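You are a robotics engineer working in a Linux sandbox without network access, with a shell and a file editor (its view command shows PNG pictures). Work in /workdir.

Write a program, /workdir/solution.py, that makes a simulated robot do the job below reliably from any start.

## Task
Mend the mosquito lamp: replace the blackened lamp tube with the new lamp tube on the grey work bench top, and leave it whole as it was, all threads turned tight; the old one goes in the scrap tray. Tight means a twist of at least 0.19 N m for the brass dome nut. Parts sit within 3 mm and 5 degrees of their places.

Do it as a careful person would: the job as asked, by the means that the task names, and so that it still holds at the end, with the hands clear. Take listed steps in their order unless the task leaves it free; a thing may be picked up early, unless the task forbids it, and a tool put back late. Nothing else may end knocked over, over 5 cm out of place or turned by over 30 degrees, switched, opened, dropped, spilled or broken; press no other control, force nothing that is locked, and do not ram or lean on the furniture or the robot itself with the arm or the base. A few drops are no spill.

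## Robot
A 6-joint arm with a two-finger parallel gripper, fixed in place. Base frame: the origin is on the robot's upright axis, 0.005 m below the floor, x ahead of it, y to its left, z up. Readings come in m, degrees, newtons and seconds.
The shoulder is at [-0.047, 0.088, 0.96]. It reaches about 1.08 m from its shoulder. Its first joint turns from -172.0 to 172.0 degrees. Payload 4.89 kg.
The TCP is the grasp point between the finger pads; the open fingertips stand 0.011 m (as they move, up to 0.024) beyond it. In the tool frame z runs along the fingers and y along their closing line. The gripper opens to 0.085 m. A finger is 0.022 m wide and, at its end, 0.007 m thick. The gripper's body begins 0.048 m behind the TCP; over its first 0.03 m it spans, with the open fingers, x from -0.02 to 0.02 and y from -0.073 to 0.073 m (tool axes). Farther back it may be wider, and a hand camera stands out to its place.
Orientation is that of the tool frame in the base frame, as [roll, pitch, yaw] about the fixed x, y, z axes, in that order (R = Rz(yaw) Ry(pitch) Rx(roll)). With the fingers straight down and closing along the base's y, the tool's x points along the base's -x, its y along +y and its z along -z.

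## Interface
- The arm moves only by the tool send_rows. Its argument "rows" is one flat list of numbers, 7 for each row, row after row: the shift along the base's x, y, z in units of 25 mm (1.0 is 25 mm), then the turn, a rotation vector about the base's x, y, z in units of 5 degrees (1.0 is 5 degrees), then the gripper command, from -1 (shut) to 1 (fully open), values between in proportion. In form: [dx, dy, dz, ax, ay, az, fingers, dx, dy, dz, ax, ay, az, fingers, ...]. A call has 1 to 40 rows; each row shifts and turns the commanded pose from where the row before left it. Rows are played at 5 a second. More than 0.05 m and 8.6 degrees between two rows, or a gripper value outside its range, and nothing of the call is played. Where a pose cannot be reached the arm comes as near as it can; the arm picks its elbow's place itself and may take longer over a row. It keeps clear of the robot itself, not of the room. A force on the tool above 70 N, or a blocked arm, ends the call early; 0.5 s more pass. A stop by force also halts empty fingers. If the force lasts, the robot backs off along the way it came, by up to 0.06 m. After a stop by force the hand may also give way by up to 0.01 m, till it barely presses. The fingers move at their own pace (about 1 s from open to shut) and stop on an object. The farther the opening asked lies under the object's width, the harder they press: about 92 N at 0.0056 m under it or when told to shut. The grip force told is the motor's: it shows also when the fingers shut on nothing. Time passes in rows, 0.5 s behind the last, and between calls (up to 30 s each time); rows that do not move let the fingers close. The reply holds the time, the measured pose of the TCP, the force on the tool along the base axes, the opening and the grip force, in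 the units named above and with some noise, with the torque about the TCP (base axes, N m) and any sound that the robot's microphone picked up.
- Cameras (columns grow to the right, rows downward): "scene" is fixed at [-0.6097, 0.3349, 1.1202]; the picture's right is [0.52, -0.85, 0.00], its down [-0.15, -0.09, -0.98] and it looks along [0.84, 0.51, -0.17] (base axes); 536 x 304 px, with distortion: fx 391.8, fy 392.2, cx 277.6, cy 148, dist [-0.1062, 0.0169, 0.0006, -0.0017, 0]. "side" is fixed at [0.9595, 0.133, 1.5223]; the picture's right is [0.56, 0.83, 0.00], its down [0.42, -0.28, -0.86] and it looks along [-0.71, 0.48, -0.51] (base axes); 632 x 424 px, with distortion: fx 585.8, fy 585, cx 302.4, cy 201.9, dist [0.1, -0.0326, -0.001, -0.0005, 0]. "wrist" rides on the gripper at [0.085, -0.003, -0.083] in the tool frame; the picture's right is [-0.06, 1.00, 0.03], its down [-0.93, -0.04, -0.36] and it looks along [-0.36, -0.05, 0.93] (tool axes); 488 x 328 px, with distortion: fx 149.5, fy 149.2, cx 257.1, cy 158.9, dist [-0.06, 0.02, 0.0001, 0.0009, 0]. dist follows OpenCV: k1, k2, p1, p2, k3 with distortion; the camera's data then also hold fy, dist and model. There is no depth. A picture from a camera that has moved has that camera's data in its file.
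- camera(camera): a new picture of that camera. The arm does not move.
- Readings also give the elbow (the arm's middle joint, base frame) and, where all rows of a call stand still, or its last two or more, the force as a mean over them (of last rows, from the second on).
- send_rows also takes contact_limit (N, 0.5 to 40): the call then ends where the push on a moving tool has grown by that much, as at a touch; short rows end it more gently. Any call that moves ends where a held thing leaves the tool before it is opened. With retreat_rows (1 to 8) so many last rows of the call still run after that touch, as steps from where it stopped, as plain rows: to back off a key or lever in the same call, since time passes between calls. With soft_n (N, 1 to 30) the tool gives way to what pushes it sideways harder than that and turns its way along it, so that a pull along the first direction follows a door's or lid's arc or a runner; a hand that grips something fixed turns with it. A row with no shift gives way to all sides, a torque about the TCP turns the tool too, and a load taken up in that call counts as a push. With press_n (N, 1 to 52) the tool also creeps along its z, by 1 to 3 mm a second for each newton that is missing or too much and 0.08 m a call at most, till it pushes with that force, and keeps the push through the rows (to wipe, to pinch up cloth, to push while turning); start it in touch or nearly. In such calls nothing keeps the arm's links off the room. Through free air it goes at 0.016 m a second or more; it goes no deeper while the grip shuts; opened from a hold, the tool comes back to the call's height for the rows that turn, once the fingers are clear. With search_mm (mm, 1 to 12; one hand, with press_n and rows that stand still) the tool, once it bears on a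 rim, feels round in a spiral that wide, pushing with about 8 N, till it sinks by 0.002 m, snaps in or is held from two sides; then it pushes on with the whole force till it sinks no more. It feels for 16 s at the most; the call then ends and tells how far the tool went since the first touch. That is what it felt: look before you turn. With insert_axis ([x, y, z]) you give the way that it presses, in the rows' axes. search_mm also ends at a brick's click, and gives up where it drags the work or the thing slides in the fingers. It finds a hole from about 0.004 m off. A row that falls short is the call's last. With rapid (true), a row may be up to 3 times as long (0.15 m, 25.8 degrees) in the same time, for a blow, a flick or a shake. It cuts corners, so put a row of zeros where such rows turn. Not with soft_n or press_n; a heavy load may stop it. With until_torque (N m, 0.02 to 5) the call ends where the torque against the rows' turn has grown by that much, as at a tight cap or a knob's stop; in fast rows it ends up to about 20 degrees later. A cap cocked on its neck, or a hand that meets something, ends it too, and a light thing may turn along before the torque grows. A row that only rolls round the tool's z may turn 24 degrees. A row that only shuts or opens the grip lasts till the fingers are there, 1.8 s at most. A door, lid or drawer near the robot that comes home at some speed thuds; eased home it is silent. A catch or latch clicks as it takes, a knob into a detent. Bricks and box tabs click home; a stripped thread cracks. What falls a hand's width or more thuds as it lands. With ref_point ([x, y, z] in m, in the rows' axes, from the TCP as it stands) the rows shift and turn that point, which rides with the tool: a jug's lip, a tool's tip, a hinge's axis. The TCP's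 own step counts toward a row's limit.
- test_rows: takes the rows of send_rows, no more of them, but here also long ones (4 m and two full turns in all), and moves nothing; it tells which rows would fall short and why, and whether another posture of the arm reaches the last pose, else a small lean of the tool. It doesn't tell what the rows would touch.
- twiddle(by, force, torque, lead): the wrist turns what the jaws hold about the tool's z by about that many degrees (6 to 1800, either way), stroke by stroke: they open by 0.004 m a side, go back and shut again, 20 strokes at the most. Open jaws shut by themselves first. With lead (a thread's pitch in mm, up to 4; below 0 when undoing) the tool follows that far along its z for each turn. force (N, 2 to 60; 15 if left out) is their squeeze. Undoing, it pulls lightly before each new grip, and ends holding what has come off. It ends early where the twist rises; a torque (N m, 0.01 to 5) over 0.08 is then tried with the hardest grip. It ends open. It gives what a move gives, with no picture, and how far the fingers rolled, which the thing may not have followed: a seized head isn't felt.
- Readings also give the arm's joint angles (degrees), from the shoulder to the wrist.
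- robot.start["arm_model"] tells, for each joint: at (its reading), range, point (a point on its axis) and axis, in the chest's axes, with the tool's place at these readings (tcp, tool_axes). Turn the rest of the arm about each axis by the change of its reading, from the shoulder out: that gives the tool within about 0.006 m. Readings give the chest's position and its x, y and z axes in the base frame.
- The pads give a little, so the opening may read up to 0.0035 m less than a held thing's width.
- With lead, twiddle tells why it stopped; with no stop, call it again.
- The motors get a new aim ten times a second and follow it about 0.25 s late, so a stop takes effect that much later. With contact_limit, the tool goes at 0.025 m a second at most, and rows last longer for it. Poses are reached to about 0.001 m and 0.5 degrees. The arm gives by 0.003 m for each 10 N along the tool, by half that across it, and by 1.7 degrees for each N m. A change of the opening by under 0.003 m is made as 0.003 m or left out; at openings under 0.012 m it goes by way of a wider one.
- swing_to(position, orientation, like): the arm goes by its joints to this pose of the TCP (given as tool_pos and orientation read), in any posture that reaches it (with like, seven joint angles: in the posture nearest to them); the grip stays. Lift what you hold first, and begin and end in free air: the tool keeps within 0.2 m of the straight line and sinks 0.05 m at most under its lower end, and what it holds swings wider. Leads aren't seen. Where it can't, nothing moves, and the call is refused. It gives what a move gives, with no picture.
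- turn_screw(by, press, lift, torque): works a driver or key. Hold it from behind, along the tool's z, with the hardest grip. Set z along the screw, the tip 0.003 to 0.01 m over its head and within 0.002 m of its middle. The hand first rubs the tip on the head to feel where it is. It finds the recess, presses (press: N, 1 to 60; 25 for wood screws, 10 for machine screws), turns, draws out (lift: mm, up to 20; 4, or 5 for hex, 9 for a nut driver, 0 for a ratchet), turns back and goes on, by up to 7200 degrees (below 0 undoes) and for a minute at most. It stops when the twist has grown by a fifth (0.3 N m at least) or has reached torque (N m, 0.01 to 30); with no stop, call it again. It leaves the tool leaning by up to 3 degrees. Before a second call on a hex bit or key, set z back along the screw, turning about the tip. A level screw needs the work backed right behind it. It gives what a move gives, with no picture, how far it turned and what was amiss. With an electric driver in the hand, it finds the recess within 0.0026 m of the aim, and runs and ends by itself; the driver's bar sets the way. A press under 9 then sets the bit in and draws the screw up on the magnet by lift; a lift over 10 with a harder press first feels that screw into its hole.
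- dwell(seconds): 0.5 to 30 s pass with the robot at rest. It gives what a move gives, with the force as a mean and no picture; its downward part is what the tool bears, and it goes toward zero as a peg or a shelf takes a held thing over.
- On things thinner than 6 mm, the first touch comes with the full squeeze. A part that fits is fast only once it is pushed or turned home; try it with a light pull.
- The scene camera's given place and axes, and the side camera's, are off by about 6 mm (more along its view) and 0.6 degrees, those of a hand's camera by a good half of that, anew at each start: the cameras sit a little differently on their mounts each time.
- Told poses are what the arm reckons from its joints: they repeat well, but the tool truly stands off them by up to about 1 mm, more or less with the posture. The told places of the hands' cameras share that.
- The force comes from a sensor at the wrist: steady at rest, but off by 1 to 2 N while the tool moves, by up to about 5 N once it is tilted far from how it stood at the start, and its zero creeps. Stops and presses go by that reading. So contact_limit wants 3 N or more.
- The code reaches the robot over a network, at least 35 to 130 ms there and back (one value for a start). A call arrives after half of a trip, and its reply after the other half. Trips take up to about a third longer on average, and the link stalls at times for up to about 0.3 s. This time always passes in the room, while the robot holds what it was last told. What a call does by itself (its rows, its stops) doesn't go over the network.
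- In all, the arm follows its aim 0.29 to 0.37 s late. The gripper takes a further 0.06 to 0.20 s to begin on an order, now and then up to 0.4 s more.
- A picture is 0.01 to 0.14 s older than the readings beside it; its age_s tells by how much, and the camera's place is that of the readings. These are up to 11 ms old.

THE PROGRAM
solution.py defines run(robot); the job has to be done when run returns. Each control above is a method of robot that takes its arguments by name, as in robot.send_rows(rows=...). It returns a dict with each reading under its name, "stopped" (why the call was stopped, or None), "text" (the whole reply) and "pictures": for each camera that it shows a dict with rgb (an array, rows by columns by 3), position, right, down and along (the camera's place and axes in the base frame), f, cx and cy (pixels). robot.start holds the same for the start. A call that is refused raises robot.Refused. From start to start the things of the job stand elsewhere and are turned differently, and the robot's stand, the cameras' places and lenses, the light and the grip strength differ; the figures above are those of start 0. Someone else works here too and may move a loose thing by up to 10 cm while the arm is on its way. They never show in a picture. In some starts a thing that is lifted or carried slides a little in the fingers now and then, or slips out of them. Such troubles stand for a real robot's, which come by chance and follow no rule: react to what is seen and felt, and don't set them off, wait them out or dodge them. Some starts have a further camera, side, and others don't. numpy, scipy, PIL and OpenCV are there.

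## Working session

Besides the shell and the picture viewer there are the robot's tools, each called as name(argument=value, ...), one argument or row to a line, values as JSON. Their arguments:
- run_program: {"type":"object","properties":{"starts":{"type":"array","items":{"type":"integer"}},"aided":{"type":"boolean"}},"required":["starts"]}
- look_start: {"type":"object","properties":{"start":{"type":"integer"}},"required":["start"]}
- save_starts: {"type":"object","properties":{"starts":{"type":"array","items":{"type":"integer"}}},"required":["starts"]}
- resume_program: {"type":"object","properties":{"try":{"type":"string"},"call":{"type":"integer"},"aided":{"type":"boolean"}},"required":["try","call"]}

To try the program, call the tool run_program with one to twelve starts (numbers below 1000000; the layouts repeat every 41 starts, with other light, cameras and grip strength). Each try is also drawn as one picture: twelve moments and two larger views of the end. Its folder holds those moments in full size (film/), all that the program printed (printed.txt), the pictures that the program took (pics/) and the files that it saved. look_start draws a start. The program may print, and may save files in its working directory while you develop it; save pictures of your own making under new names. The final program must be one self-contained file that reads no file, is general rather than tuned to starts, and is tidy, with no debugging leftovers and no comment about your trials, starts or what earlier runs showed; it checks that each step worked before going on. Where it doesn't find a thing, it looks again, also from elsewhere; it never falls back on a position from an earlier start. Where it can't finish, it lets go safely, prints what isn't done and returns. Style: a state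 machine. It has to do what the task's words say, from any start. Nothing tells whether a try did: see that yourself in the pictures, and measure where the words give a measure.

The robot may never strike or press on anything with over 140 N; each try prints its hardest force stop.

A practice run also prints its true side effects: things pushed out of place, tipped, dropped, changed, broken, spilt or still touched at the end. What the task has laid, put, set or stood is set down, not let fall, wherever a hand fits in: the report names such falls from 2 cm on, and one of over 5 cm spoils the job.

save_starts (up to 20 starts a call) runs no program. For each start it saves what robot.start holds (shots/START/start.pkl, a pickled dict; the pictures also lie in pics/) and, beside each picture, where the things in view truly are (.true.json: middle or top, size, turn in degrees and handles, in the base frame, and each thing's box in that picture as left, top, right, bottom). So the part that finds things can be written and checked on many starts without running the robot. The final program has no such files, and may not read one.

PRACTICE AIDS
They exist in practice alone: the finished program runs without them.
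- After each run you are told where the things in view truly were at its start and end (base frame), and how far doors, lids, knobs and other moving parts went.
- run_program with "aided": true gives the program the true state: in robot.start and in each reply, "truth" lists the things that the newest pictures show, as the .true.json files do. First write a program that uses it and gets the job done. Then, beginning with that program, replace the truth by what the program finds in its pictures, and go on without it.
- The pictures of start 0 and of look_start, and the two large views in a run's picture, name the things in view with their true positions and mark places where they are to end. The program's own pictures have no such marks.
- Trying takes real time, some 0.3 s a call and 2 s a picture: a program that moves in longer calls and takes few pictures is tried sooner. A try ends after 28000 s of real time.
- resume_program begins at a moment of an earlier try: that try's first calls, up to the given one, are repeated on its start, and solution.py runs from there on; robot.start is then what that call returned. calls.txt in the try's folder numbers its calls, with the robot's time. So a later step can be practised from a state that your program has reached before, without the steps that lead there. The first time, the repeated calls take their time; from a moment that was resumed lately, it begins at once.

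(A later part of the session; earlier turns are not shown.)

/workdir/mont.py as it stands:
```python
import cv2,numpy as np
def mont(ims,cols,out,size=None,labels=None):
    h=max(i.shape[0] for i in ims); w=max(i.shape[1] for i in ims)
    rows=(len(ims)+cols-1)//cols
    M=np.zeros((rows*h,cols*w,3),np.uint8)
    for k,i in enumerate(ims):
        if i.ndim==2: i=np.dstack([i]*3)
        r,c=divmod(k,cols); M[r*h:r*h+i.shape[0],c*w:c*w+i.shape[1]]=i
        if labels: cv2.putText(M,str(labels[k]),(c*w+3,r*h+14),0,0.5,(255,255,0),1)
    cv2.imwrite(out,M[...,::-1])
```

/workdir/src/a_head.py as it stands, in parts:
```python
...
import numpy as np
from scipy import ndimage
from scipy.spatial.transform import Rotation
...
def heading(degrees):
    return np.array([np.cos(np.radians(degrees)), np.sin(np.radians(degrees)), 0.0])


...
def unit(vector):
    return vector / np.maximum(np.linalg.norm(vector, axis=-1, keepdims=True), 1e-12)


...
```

run_program(
  starts=[4,5,7,10,13,14,16,18],
  aided=true,
)

```text
start 4: the program ran to its end; ended at 161 s after 97 calls; force stops 0; side effects: none; picture: runs/009_start4/film.png
truly, at the start (base frame, m): mosquito lamp base middle [0.284, 0.589, 0.815], turned -16.0 degrees; lamp tube middle [0.483, 0.686, 0.783], turned -137.0 degrees; lamp tube middle [0.262, 0.595, 0.802], turned -16.0 degrees; lamp cage middle [0.284, 0.589, 0.809], turned -16.0 degrees; lamp roof middle [0.284, 0.589, 0.871], turned -16.0 degrees; brass dome nut middle [0.284, 0.589, 0.893], turned -131.0 degrees; blackened lamp tube middle [0.306, 0.582, 0.802], turned -16.0 degrees; scrap tray top [0.317, 0.745, 0.738], turned -117.0 degrees; thumb nut middle [-0.122, 0.742, 0.744], turned -72.0 degrees; tennis ball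 middle [0.061, 0.768, 0.771], turned 22.0 degrees; brown lost property dish middle [0.061, 0.768, 0.747], turned 22.0 degrees
truly, at the end (base frame, m): mosquito lamp base middle [0.284, 0.589, 0.815], turned -16.0 degrees; lamp tube middle [0.483, 0.686, 0.783], turned -138.0 degrees; lamp tube middle [0.262, 0.595, 0.802], turned -16.0 degrees; lamp cage middle [0.284, 0.589, 0.809], turned -16.0 degrees; lamp roof middle [0.284, 0.589, 0.871], turned -16.0 degrees; brass dome nut middle [0.284, 0.589, 0.893], turned -131.0 degrees; blackened lamp tube middle [0.306, 0.582, 0.802], turned -16.0 degrees; scrap tray top [0.317, 0.745, 0.738], turned -117.0 degrees; scrap tray middle [0.317, 0.745, 0.749], turned -117.0 degrees; lamp leaflet middle [0.437, 0.936, 0.875], turned -34.0 degrees
, 0.783] -137.0 0 [0.734, 0.831]
   grip 127.4 [ 0. -0. 36.] yaw 0 tilt 0 0.0252  
   lift 129.4 [ 0. -1. 36.] yaw 0 tilt 0 0.0252  
   carry 134.4 [ 0. -0. 37.] yaw 0 tilt 0 0.0252  
     lamp tube [0.484, 0.687, 0.783] -137.0 0 [0.734, 0.831]
   grip 146.4 [ 0.  0. 36.] yaw -0 tilt 0 0.0252  
   lift 148.2 [ 1.  1. 36.] yaw -0 tilt 0 0.0252  
   carry 153.2 [ 1.  0. 36.] yaw -0 tilt 0 0.0252

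start 5: the program ran to its end; ended at 164 s after 97 calls; force stops 0; side effects: none; picture: runs/009_start5/film.png
truly, at the start (base frame, m): mosquito lamp base middle [0.415, 0.675, 0.819], turned -19.0 degrees; lamp tube middle [0.323, 0.791, 0.787], turned -130.0 degrees; lamp tube middle [0.394, 0.682, 0.806], turned -19.0 degrees; lamp cage middle [0.415, 0.675, 0.813], turned -19.0 degrees; lamp roof middle [0.415, 0.675, 0.874], turned -19.0 degrees; brass dome nut middle [0.415, 0.675, 0.896], turned -19.0 degrees; blackened lamp tube middle [0.436, 0.667, 0.806], turned -19.0 degrees; scrap tray top [0.581, 0.564, 0.743], turned -51.0 degrees; scrap tray middle [0.581, 0.564, 0.754], turned -51.0 degrees
truly, at the end (base frame, m): mosquito lamp base middle [0.415, 0.675, 0.819], turned -19.0 degrees; lamp tube middle [0.325, 0.793, 0.787], turned -130.0 degrees; lamp tube middle [0.394, 0.682, 0.806], turned -19.0 degrees; lamp cage middle [0.415, 0.675, 0.813], turned -19.0 degrees; lamp roof middle [0.415, 0.675, 0.874], turned -19.0 degrees; brass dome nut middle [0.415, 0.675, 0.896], turned -19.0 degrees; blackened lamp tube middle [0.436, 0.667, 0.806], turned -19.0 degrees; scrap tray top [0.581, 0.564, 0.743], turned -51.0 degrees; tennis ball middle [0.166, 0.769, 0.776], turned -14.0 degrees; pink pump middle [0.184, 0.966, 0.798], turned -37.0 degrees; yellow pump head middle [0.178, 0.863, 0.749], turned -60.0 degrees; brown lost property dish middle [0.166, 0.769, 0.751], turned -14.0 degrees; lamp leaflet middle [0.542, 0.896, 0.867], turned -51.0 degrees; yellow pump middle [0.143, 0.997, 0.798], turned -37.0 degrees; teal pump head middle [0.08, 0.88, 0.749], turned -1.0 degrees; thumb nut middle [0.048, 0.813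, 0.749], turned -31.0 degrees
, 0.787] -130.0 0 [0.739, 0.835]
   grip 130.0 [-0. -0. 37.] yaw -0 tilt 0 0.0253  
   lift 132.0 [-0.  0. 37.] yaw -0 tilt 0 0.0253  
   carry 136.6 [-2.  0. 37.] yaw -0 tilt 0 0.0253  
     lamp tube [0.324, 0.793, 0.787] -130.0 0 [0.739, 0.835]
   grip 149.8 [-0.  0. 38.] yaw 0 tilt 0 0.0253  
   lift 151.6 [-1.  0. 38.] yaw 0 tilt 0 0.0253  
   carry 156.3 [-0.  0. 38.] yaw 0 tilt 0 0.0253

start 7: the program ran to its end; ended at 192 s after 97 calls; force stops 0; side effects: none; picture: runs/009_start7/film.png
truly, at the start (base frame, m): mosquito lamp base middle [0.205, 0.613, 0.826], turned 12.0 degrees; lamp tube middle [0.058, 0.835, 0.794], turned -34.0 degrees; lamp tube middle [0.183, 0.608, 0.814], turned 12.0 degrees; lamp cage middle [0.205, 0.613, 0.821], turned 12.0 degrees; lamp roof middle [0.205, 0.613, 0.882], turned 12.0 degrees; brass dome nut middle [0.205, 0.613, 0.904], turned 148.0 degrees; blackened lamp tube middle [0.227, 0.617, 0.814], turned 12.0 degrees; scrap tray top [0.257, 0.788, 0.75], turned 139.0 degrees; tennis ball middle [-0.08, 0.705, 0.783], turned -7.0 degrees; brown lost property dish middle [-0.08, 0.705, 0.758], turned -7.0 degrees; thumb nut middle [-0.276, 0.697, 0.757], turned -20.0 degrees; pink pump middle [-0.164, 0.9, 0.81], turned -8.0 degrees; teal pump head middle [-0.262, 0.786, 0.757], turned -27.0 degrees; thumb nut middle [-0.324, 0.726, 0.757], turned 16.0 degrees; yellow pump middle [-0.218, 0.908, 0.81], turned -8.0 degrees; yellow pump head middle [-0.206, 0.835, 0.757], turned 44.0 degrees
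truly, at the end (base frame, m): mosquito lamp base middle [0.205, 0.613, 0.826], turned 12.0 degrees; lamp tube middle [0.057, 0.836, 0.794], turned -34.0 degrees; lamp tube middle [0.183, 0.608, 0.814], turned 12.0 degrees; lamp cage middle [0.205, 0.613, 0.821], turned 12.0 degrees; lamp roof middle [0.205, 0.613, 0.882], turned 12.0 degrees; brass dome nut middle [0.205, 0.613, 0.904], turned 148.0 degrees; blackened lamp tube middle [0.227, 0.617, 0.814], turned 12.0 degrees; scrap tray top [0.257, 0.788, 0.75], turned 139.0 degrees; lamp leaflet middle [0.134, 1.048, 0.875], turned 8.0 degrees; tennis ball middle [-0.08, 0.705, 0.783], turned -7.0 degrees; pink pump middle [-0.164, 0.9, 0.81], turned -8.0 degrees; brown lost property dish middle [-0.08, 0.705, 0.758], turned -7.0 degrees; scrap tray middle [0.257, 0.788, 0.761], turned 139.0 degrees; yellow pump middle [-0.218, 0.908, 0.81], turned -8.0 degrees; yellow pump head middle [-0.206, 0.835, 0.757], turned 44.0 degrees; teal pump middle [-0.272, 0.916, 0.81], turned -8.0 degrees
35, 0.794] -34.0 0 [0.746, 0.842]
   grip 151.8 [-0. -0. 37.] yaw 0 tilt 0 0.0251  
   lift 154.0 [-0. -0. 37.] yaw 0 tilt 0 0.0251  
   carry 159.4 [-1.  0. 36.] yaw 0 tilt 0 0.0251  
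     lamp tube [0.057, 0.836, 0.794] -34.0 0 [0.746, 0.842]
   grip 176.1 [-0. -0. 37.] yaw -0 tilt 0 0.0251  
   lift 178.9 [-0. -0. 37.] yaw -0 tilt 0 0.0251  
   carry 184.4 [ 0.  0. 37.] yaw -0 tilt 0 0.0251

start 10: the program ran to its end; ended at 149 s after 97 calls; force stops 0; side effects: none; picture: runs/009_start10/film.png
truly, at the start (base frame, m): mosquito lamp base middle [0.03, 0.697, 0.809], turned 22.0 degrees; lamp tube middle [-0.302, 0.758, 0.779], turned 106.0 degrees; lamp tube middle [0.01, 0.689, 0.797], turned 22.0 degrees; lamp cage middle [0.03, 0.697, 0.804], turned 22.0 degrees; lamp roof middle [0.03, 0.697, 0.861], turned 22.0 degrees; brass dome nut middle [0.03, 0.697, 0.882], turned -101.0 degrees; blackened lamp tube middle [0.05, 0.705, 0.797], turned 22.0 degrees; scrap tray top [0.176, 0.823, 0.737], turned -5.0 degrees; tennis ball middle [-0.216, 0.663, 0.77], turned -4.0 degrees; brown lost property dish middle [-0.216, 0.663, 0.746], turned -4.0 degrees; scrap tray middle [0.176, 0.823, 0.747], turned -5.0 degrees
truly, at the end (base frame, m): mosquito lamp base middle [0.03, 0.697, 0.809], turned 22.0 degrees; lamp tube middle [-0.301, 0.759, 0.779], turned 106.0 degrees; lamp tube middle [0.01, 0.689, 0.797], turned 22.0 degrees; lamp cage middle [0.03, 0.697, 0.804], turned 22.0 degrees; lamp roof middle [0.03, 0.697, 0.861], turned 22.0 degrees; brass dome nut middle [0.03, 0.697, 0.882], turned -101.0 degrees; blackened lamp tube middle [0.05, 0.705, 0.797], turned 22.0 degrees; scrap tray top [0.176, 0.823, 0.737], turned -5.0 degrees; pink pump middle [-0.378, 0.875, 0.79], turned 2.0 degrees; yellow pump head middle [-0.358, 0.786, 0.743], turned 28.0 degrees; yellow pump middle [-0.426, 0.873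, 0.79], turned 2.0 degrees; tennis ball middle [-0.216, 0.663, 0.77], turned -4.0 degrees; teal pump head middle [-0.419, 0.79, 0.743], turned 22.0 degrees; brown lost property dish middle [-0.216, 0.663, 0.746], turned -4.0 degrees; teal pump middle [-0.475, 0.871, 0.79], turned 2.0 degrees; thumb nut middle [-0.468, 0.699, 0.744], turned 32.0 degrees
0.779] 106.0 0 [0.734, 0.824]
   grip 117.7 [ 0.  0. 40.] yaw -0 tilt 0 0.0236  
   lift 119.4 [-0.  0. 40.] yaw -0 tilt 0 0.0236  
   carry 123.9 [ 1.  0. 40.] yaw -0 tilt 0 0.0236  
     lamp tube [-0.301, 0.759, 0.779] 106.0 0 [0.734, 0.824]
   grip 135.4 [ 1. -1. 40.] yaw -0 tilt 0 0.0236  
   lift 137.3 [-0. -0. 40.] yaw -0 tilt 0 0.0236  
   carry 141.8 [ 1. -0. 40.] yaw -0 tilt 0 0.0236

start 13: the program ran to its end; ended at 190 s after 97 calls; force stops 0; side effects: none; picture: runs/009_start13/film.png
truly, at the start (base frame, m): mosquito lamp base middle [0.45, 0.499, 0.814], turned -50.0 degrees; lamp tube middle [0.333, 0.607, 0.781], turned -35.0 degrees; lamp tube middle [0.436, 0.516, 0.801], turned -50.0 degrees; lamp cage middle [0.45, 0.499, 0.808], turned -50.0 degrees; lamp roof middle [0.45, 0.499, 0.87], turned -50.0 degrees; brass dome nut middle [0.45, 0.499, 0.892], turned -50.0 degrees; blackened lamp tube middle [0.465, 0.481, 0.801], turned -50.0 degrees; scrap tray top [0.453, 0.687, 0.736], turned 122.0 degrees
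truly, at the end (base frame, m): mosquito lamp base middle [0.45, 0.499, 0.814], turned -50.0 degrees; lamp tube middle [0.333, 0.61, 0.781], turned -35.0 degrees; lamp tube middle [0.436, 0.516, 0.801], turned -50.0 degrees; lamp cage middle [0.45, 0.499, 0.808], turned -50.0 degrees; lamp roof middle [0.45, 0.499, 0.87], turned -50.0 degrees; brass dome nut middle [0.45, 0.499, 0.892], turned -50.0 degrees; blackened lamp tube middle [0.465, 0.481, 0.801], turned -50.0 degrees; scrap tray top [0.453, 0.687, 0.736], turned 122.0 degrees; scrap tray middle [0.453, 0.687, 0.747], turned 122.0 degrees; tennis ball middle [0.123, 0.773, 0.769], turned -8.0 degrees; brown lost property dish middle [0.123, 0.773, 0.745], turned -8.0 degrees; yellow pump head middle [0.153, 0.896, 0.742], turned -44.0 degrees; pink pump middle [0.173, 0.96, 0.791], turned -36.0 degrees; teal pump head middle [0.059, 0.879, 0.742], turned -54.0 degrees; lamp leaflet middle [0.652, 0.898, 0.861], turned -32.0 degrees
0.609, 0.781] -35.0 0 [0.732, 0.83]
   grip 152.3 [ 0. -0. 36.] yaw 0 tilt 0 0.0255  
   lift 154.2 [ 0. -0. 37.] yaw 0 tilt 0 0.0255  
   carry 158.8 [ 1.  0. 37.] yaw 0 tilt 0 0.0255  
     lamp tube [0.333, 0.61, 0.781] -35.0 0 [0.732, 0.83]
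   grip 175.5 [-0. -0. 36.] yaw -0 tilt 0 0.0255  
   lift 177.3 [-0.  0. 36.] yaw -0 tilt 0 0.0255  
   carry 182.0 [-0. -0. 36.] yaw -0 tilt 0 0.0255

start 14: the program ran to its end; ended at 158 s after 97 calls; force stops 0; side effects: none; picture: runs/009_start14/film.png
truly, at the start (base frame, m): mosquito lamp base middle [0.219, 0.775, 0.82], turned -7.0 degrees; lamp tube middle [0.085, 0.817, 0.788], turned 58.0 degrees; lamp tube middle [0.196, 0.778, 0.808], turned -7.0 degrees; lamp cage middle [0.219, 0.775, 0.815], turned -7.0 degrees; lamp roof middle [0.219, 0.775, 0.877], turned -7.0 degrees; brass dome nut middle [0.219, 0.775, 0.901], turned -58.0 degrees; blackened lamp tube middle [0.241, 0.772, 0.808], turned -7.0 degrees; scrap tray top [0.224, 0.629, 0.743], turned 114.0 degrees; tennis ball middle [-0.082, 0.656, 0.776], turned -58.0 degrees; thumb nut middle [-0.223, 0.715, 0.75], turned -19.0 degrees; brown lost property dish middle [-0.082, 0.656, 0.752], turned -58.0 degrees; yellow pump head middle [-0.176, 0.742, 0.75], turned 3.0 degrees; thumb nut middle [-0.371, 0.735, 0.75], turned 11.0 degrees; teal pump head middle [-0.234, 0.789, 0.75], turned 7.0 degrees
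truly, at the end (base frame, m): mosquito lamp base middle [0.219, 0.775, 0.82], turned -7.0 degrees; lamp tube middle [0.087, 0.819, 0.788], turned 59.0 degrees; lamp tube middle [0.196, 0.778, 0.808], turned -7.0 degrees; lamp cage middle [0.219, 0.775, 0.815], turned -7.0 degrees; lamp roof middle [0.219, 0.775, 0.877], turned -7.0 degrees; brass dome nut middle [0.219, 0.775, 0.901], turned -58.0 degrees; blackened lamp tube middle [0.241, 0.772, 0.808], turned -7.0 degrees; scrap tray top [0.224, 0.629, 0.743], turned 114.0 degrees; lamp leaflet middle [0.222, 1.045, 0.882], turned -19.0 degrees; tennis ball middle [-0.082, 0.656, 0.776], turned -58.0 degrees; pink pump middle [-0.177, 0.9, 0.803], turned -11.0 degrees; brown lost property dish middle [-0.082, 0.656, 0.752], turned -58.0 degrees; scrap tray middle [0.224, 0.629, 0.752], turned 114.0 degrees; yellow pump head middle [-0.176, 0.742, 0.75], turned 3.0 degrees; yellow pump middle [-0.231, 0.91, 0.803], turned -11.0 degrees; teal pump head middle [-0.234, 0.789, 0.75], turned 7.0 degrees
, 0.818, 0.788] 59.0 0 [0.739, 0.837]
   grip 124.9 [-1. -0. 36.] yaw 0 tilt 0 0.0255  
   lift 126.9 [-1. -1. 36.] yaw 0 tilt 0 0.0255  
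   carry 131.4 [-0. -0. 36.] yaw 0 tilt 0 0.0255  
     lamp tube [0.086, 0.818, 0.788] 59.0 0 [0.739, 0.837]
   grip 143.9 [-0. -0. 36.] yaw 0 tilt 0 0.0255  
   lift 145.7 [-1. -0. 37.] yaw 0 tilt 0 0.0255  
   carry 150.3 [-1.  0. 36.] yaw 0 tilt 0 0.0255

start 16: the program ran to its end; ended at 183 s after 97 calls; force stops 0; side effects: none; picture: runs/009_start16/film.png
truly, at the start (base frame, m): mosquito lamp base middle [0.111, 0.664, 0.824], turned -51.0 degrees; lamp tube middle [-0.067, 0.873, 0.792], turned 23.0 degrees; lamp tube middle [0.097, 0.682, 0.812], turned -51.0 degrees; lamp cage middle [0.111, 0.664, 0.819], turned -51.0 degrees; lamp roof middle [0.111, 0.664, 0.88], turned -51.0 degrees; brass dome nut middle [0.111, 0.664, 0.904], turned 158.0 degrees; blackened lamp tube middle [0.125, 0.647, 0.812], turned -51.0 degrees; scrap tray top [0.338, 0.704, 0.748], turned -1.0 degrees
truly, at the end (base frame, m): mosquito lamp base middle [0.111, 0.664, 0.824], turned -51.0 degrees; lamp tube middle [-0.066, 0.87, 0.792], turned 23.0 degrees; lamp tube middle [0.097, 0.682, 0.812], turned -51.0 degrees; lamp cage middle [0.111, 0.664, 0.819], turned -51.0 degrees; lamp roof middle [0.111, 0.664, 0.88], turned -51.0 degrees; brass dome nut middle [0.111, 0.664, 0.904], turned 158.0 degrees; blackened lamp tube middle [0.125, 0.647, 0.812], turned -51.0 degrees; scrap tray top [0.338, 0.704, 0.748], turned -1.0 degrees; pink pump middle [-0.203, 0.894, 0.801], turned -12.0 degrees; yellow pump middle [-0.251, 0.904, 0.801], turned -12.0 degrees; yellow pump head middle [-0.198, 0.827, 0.754], turned -58.0 degrees; tennis ball middle [-0.115, 0.678, 0.781], turned 12.0 degrees; teal pump head middle [-0.243, 0.767,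 0.754], turned -42.0 degrees; brown lost property dish middle [-0.115, 0.678, 0.757], turned 12.0 degrees; lamp leaflet middle [0.167, 1.041, 0.875], turned -18.0 degrees
.871, 0.792] 22.0 0 [0.744, 0.841]
   grip 146.6 [ 1. -1. 38.] yaw 0 tilt 0 0.0251  
   lift 148.4 [ 0. -0. 37.] yaw 0 tilt 0 0.0251  
   carry 153.0 [ 0. -0. 37.] yaw 1 tilt 0 0.0251  
     lamp tube [-0.066, 0.87, 0.792] 23.0 0 [0.744, 0.841]
   grip 168.6 [-1. -1. 37.] yaw -0 tilt 0 0.0251  
   lift 170.3 [ 0. -0. 37.] yaw -0 tilt 0 0.0251  
   carry 175.0 [-0. -0. 37.] yaw -0 tilt 0 0.0251

start 18: the program ran to its end; ended at 172 s after 97 calls; force stops 0; side effects: none; picture: runs/009_start18/film.png
truly, at the start (base frame, m): mosquito lamp base middle [0.249, 0.644, 0.819], turned -18.0 degrees; lamp tube middle [0.407, 0.663, 0.788], turned -108.0 degrees; lamp tube middle [0.228, 0.65, 0.807], turned -18.0 degrees; lamp cage middle [0.249, 0.644, 0.813], turned -18.0 degrees; lamp roof middle [0.249, 0.644, 0.872], turned -18.0 degrees; brass dome nut middle [0.249, 0.644, 0.893], turned -18.0 degrees; blackened lamp tube middle [0.269, 0.637, 0.807], turned -18.0 degrees; scrap tray top [0.455, 0.792, 0.745], turned -10.0 degrees
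truly, at the end (base frame, m): mosquito lamp base middle [0.249, 0.644, 0.819], turned -18.0 degrees; lamp tube middle [0.407, 0.665, 0.788], turned -105.0 degrees; lamp tube middle [0.228, 0.65, 0.807], turned -18.0 degrees; lamp cage middle [0.249, 0.644, 0.813], turned -18.0 degrees; lamp roof middle [0.249, 0.644, 0.872], turned -18.0 degrees; brass dome nut middle [0.249, 0.644, 0.893], turned -18.0 degrees; blackened lamp tube middle [0.269, 0.637, 0.807], turned -18.0 degrees; scrap tray top [0.455, 0.792, 0.745], turned -10.0 degrees; scrap tray middle [0.455, 0.792, 0.755], turned -10.0 degrees; lamp leaflet middle [0.245, 1.008, 0.875], turned -5.0 degrees
, 0.788] -105.0 0 [0.741, 0.834]
   grip 136.8 [-1. -0. 38.] yaw -0 tilt 0 0.0241  
   lift 138.9 [-0.  0. 38.] yaw -0 tilt 0 0.0241  
   carry 143.7 [-0.  0. 38.] yaw -0 tilt 0 0.0241  
     lamp tube [0.407, 0.665, 0.788] -105.0 0 [0.741, 0.834]
   grip 157.5 [ 0. -0. 38.] yaw 0 tilt 0 0.0241  
   lift 159.6 [-0. -0. 38.] yaw 0 tilt 0 0.0241  
   carry 164.3 [ 0. -0. 38.] yaw 0 tilt 0 0.0241
```

```bash
cd /workdir; for s in 4 5 7 10 13 14 16 18; do echo "== $s"; grep -v '^$' runs/009_start$s/printed.txt | python3 -c "
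import sys,re
last=None
for l in sys.stdin:
    w=l.split()
    if w[0] in('grip','lift','carry'):
        n=[float(x) for x in re.findall(r'-?\d+\.?\d*',l)][1:7]
        if w[0]!='grip' and max(abs(a-b) for a,b in zip(n,last))>1.1: print(l.rstrip()[:200],'<-',last)
        if w[0]=='grip' and abs(n[0])+abs(n[1])>3: print(l.rstrip())
        last=n
    elif w[0]=='lamp':
        n=[float(x) for x in re.findall(r'-?\d+\.?\d*',l)]
        if abs(n[0]-p[0])+abs(n[1]-p[1])>0.003 or n[4]>3: print(l.rstrip())
        p=n
    else:
        print(l.rstrip()[:300])
        if w[0]=='tube': p=[float(x) for x in re.findall(r'-?\d+\.?\d*',l)]
"; done
```

```text
== 4
tube [0.483, 0.686, 0.783] -137.0
== 5
tube [0.323, 0.791, 0.787] -130.0
   carry 136.6 [-2.  0. 37.] yaw -0 tilt 0 0.0253 <- [-0.0, 0.0, 37.0, -0.0, 0.0, 0.0253]
== 7
tube [0.058, 0.835, 0.794] -34.0
== 10
tube [-0.302, 0.758, 0.779] 106.0
== 13
tube [0.333, 0.607, 0.781] -35.0
== 14
tube [0.085, 0.817, 0.788] 58.0
== 16
tube [-0.067, 0.873, 0.792] 23.0
== 18
tube [0.407, 0.663, 0.788] -108.0
   carry 57.6 [ 0. -0. 38.] yaw 9 tilt 0 0.0241 <- [-0.0, -0.0, 38.0, -0.0, 0.0, 0.0241]
   carry 122.6 [-0. -0. 39.] yaw -6 tilt 0 0.0241 <- [0.0, 1.0, 39.0, -0.0, 0.0, 0.0241]
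```

```bash
cd /workdir
sed -i 's/^from scipy import ndimage/from scipy import ndimage\nfrom scipy.spatial import ConvexHull/' src/a_head.py
cat > src/c_shapes.py <<'E'


# ---------------------------------------------------------------- shapes

class Solid:
    """A convex piece of a thing, with points strewn along its edges."""

    def __init__(self, corners, spacing=0.003):
        self.corners = np.array(corners, float)
        hull = ConvexHull(self.corners)
        self.planes = np.unique(hull.equations.round(7), axis=0)
        self.middle = self.corners.mean(axis=0)
        self.radius = np.linalg.norm(self.corners - self.middle, axis=1).max()
        rows = []
        for face, neighbours in enumerate(hull.neighbors):
            for corner, other in enumerate(neighbours):
                normals = hull.equations[[face, other], :3]
                if other > face and normals[0] @ normals[1] < 0.9999:
                    first, last = self.corners[np.delete(hull.simplices[face], corner)]
                    length = np.linalg.norm(last - first)
                    count = max(1, round(length / spacing))
                    rows += [[*(first + (k + 0.5) / count * (last - first)), *((last - first) / count),
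                              *normals.ravel()] for k in range(count)]
        self.points, self.steps, self.left, self.right = np.hsplit(np.array(rows), 4)
        self.sharp = np.sum(self.left * self.right, axis=1) < 0.4

    def edges(self, eye):
        """Points, directions and weights of the outline and the creases that face an eye."""
        sight = eye - self.points
        left, right = np.sum(sight * self.left, axis=1) > 0, np.sum(sight * self.right, axis=1) > 0
        weight = (left != right) + 0.4 * (left & right & self.sharp)
        return self.points[weight > 0], self.steps[weight > 0], weight[weight > 0]

    def distance(self, points):
        return (points @ self.planes[:, :3].T + self.planes[:, 3]).max(axis=1)

    def hides(self, eye, points, margin):
        """Which of the points lie behind this solid when it is grown by a margin."""
        sight = points - eye
        near = np.linalg.norm(np.cross(unit(sight), self.middle - eye), axis=1) < self.radius + 2 * abs(margin)
        height = self.planes[:, :3] @ eye + self.planes[:, 3] - margin
        slope = sight[near] @ self.planes[:, :3].T + 1e-12
        crossing = -height / slope
        enter = np.where(slope < 0, crossing, 0).max(axis=1, initial=0)
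        near[near] = enter < np.where(slope > 0, crossing, 1).min(axis=1, initial=1)
        return near


def block(x, y, z):
    return Solid([(a, b, c) for a in x for b in y for c in z])


def either(half):
    return -half, half


def lathe(profile, x=0.0, y=0.0, sides=20):
    """A round solid from its (radius, height) pairs."""
    return Solid([radius * heading(angle) + (x, y, z) for radius, z in profile
                  for angle in np.linspace(0, 360, sides, endpoint=False)])


def slab(half_x, half_y, rounding, profile):
    """A solid with rounded corners from its (inset, height) pairs."""
    return Solid([(rounding - inset) * heading(angle) * (a, b, 0) + (a * (half_x - rounding), b * (half_y - rounding), z)
                  for inset, z in profile for a in (-1, 1) for b in (-1, 1) for angle in (0, 30, 60, 90)])


def walls(half_x, half_y, thickness, z):
    return ([block(either(half_x), (s * half_y, s * (half_y - thickness)), z) for s in (-1, 1)]
            + [block((s * half_x, s * (half_x - thickness)), either(half_y), z) for s in (-1, 1)])


def fingertip(gap):
    """How far the fingertips stand beyond the TCP at an opening."""
    return float(np.interp(gap, [0.0, 0.027, 0.045, 0.055, 0.07, 0.085], [0.024, 0.0236, 0.0217, 0.02, 0.0163, 0.011]))


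def gripper_corners(gap):
    """The corners of the gripper's convex pieces in the tool frame."""
    tip, pad = fingertip(gap), gap / 2
    finger = [(0.011, pad, tip), (0.011, pad + 0.007, tip), (0.011, pad, tip - 0.038), (0.011, pad + 0.014, tip - 0.038)]
    links = [(0.014, pad, tip - 0.038), (0.014, pad + 0.014, tip - 0.038), (0.02, pad, tip - 0.05),
             (0.014, pad + 0.032, tip - 0.055), (0.02, 0.006, -0.085), (0.014, 0.05 + pad / 3, -0.085)]
    pieces = [[(a * x, side * y, z) for x, y, z in piece for a in (-1, 1)] for piece in (finger, links) for side in (-1, 1)]
    palm = [(0.02, 0.03, -0.048), (0.036, 0.04, -0.078), (0.036, 0.04, -0.15)]
    return pieces + [[(a * x, b * y, z) for x, y, z in palm for a in (-1, 1) for b in (-1, 1)]]
E
cat > t1.py <<'E'
exec(open('src/a_head.py').read()+open('src/c_shapes.py').read())
import pickle
from mont import mont
def proj(pic,P):
    q=(P-pic['position'])@np.array([pic['right'],pic['down'],pic['along']]).T
    return cv2.projectPoints(q.reshape(-1,1,3),np.zeros(3),np.zeros(3),np.array([[pic['f'],0,pic['cx']],[0,pic['fy'],pic['cy']],[0,0,1]]),np.array(pic['dist'],float))[0][:,0]
ims=[]
for s,i,tgt,w in ((8,16,0.13,70),(4,2,0.1,50),(11,16,0.13,70),(1,16,0.13,60),(8,12,0.14,70),(8,10,0.12,70),(4,11,0.12,70),(4,13,0.12,70)):
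    L=pickle.load(open(f'runs/007_start{s}/log.pkl','rb'))
    b=[t for t in L[0]['truth'] if 'base' in t['name']][0]; c=np.array(b['centre']); c[2]=b['foot_top_z'][0]+tgt
    pic=L[i]['pictures']['wrist']; u,v=proj(pic,c[None])[0]
    ims.append(cv2.resize(cv2.getRectSubPix(pic['rgb'],(int(w*2.6),int(w*2.6)),(float(u),float(v))),(440,440),interpolation=cv2.INTER_CUBIC))
mont(ims,4,'v/a.png')
E
python3 t1.py
```

```text
(no output)
```

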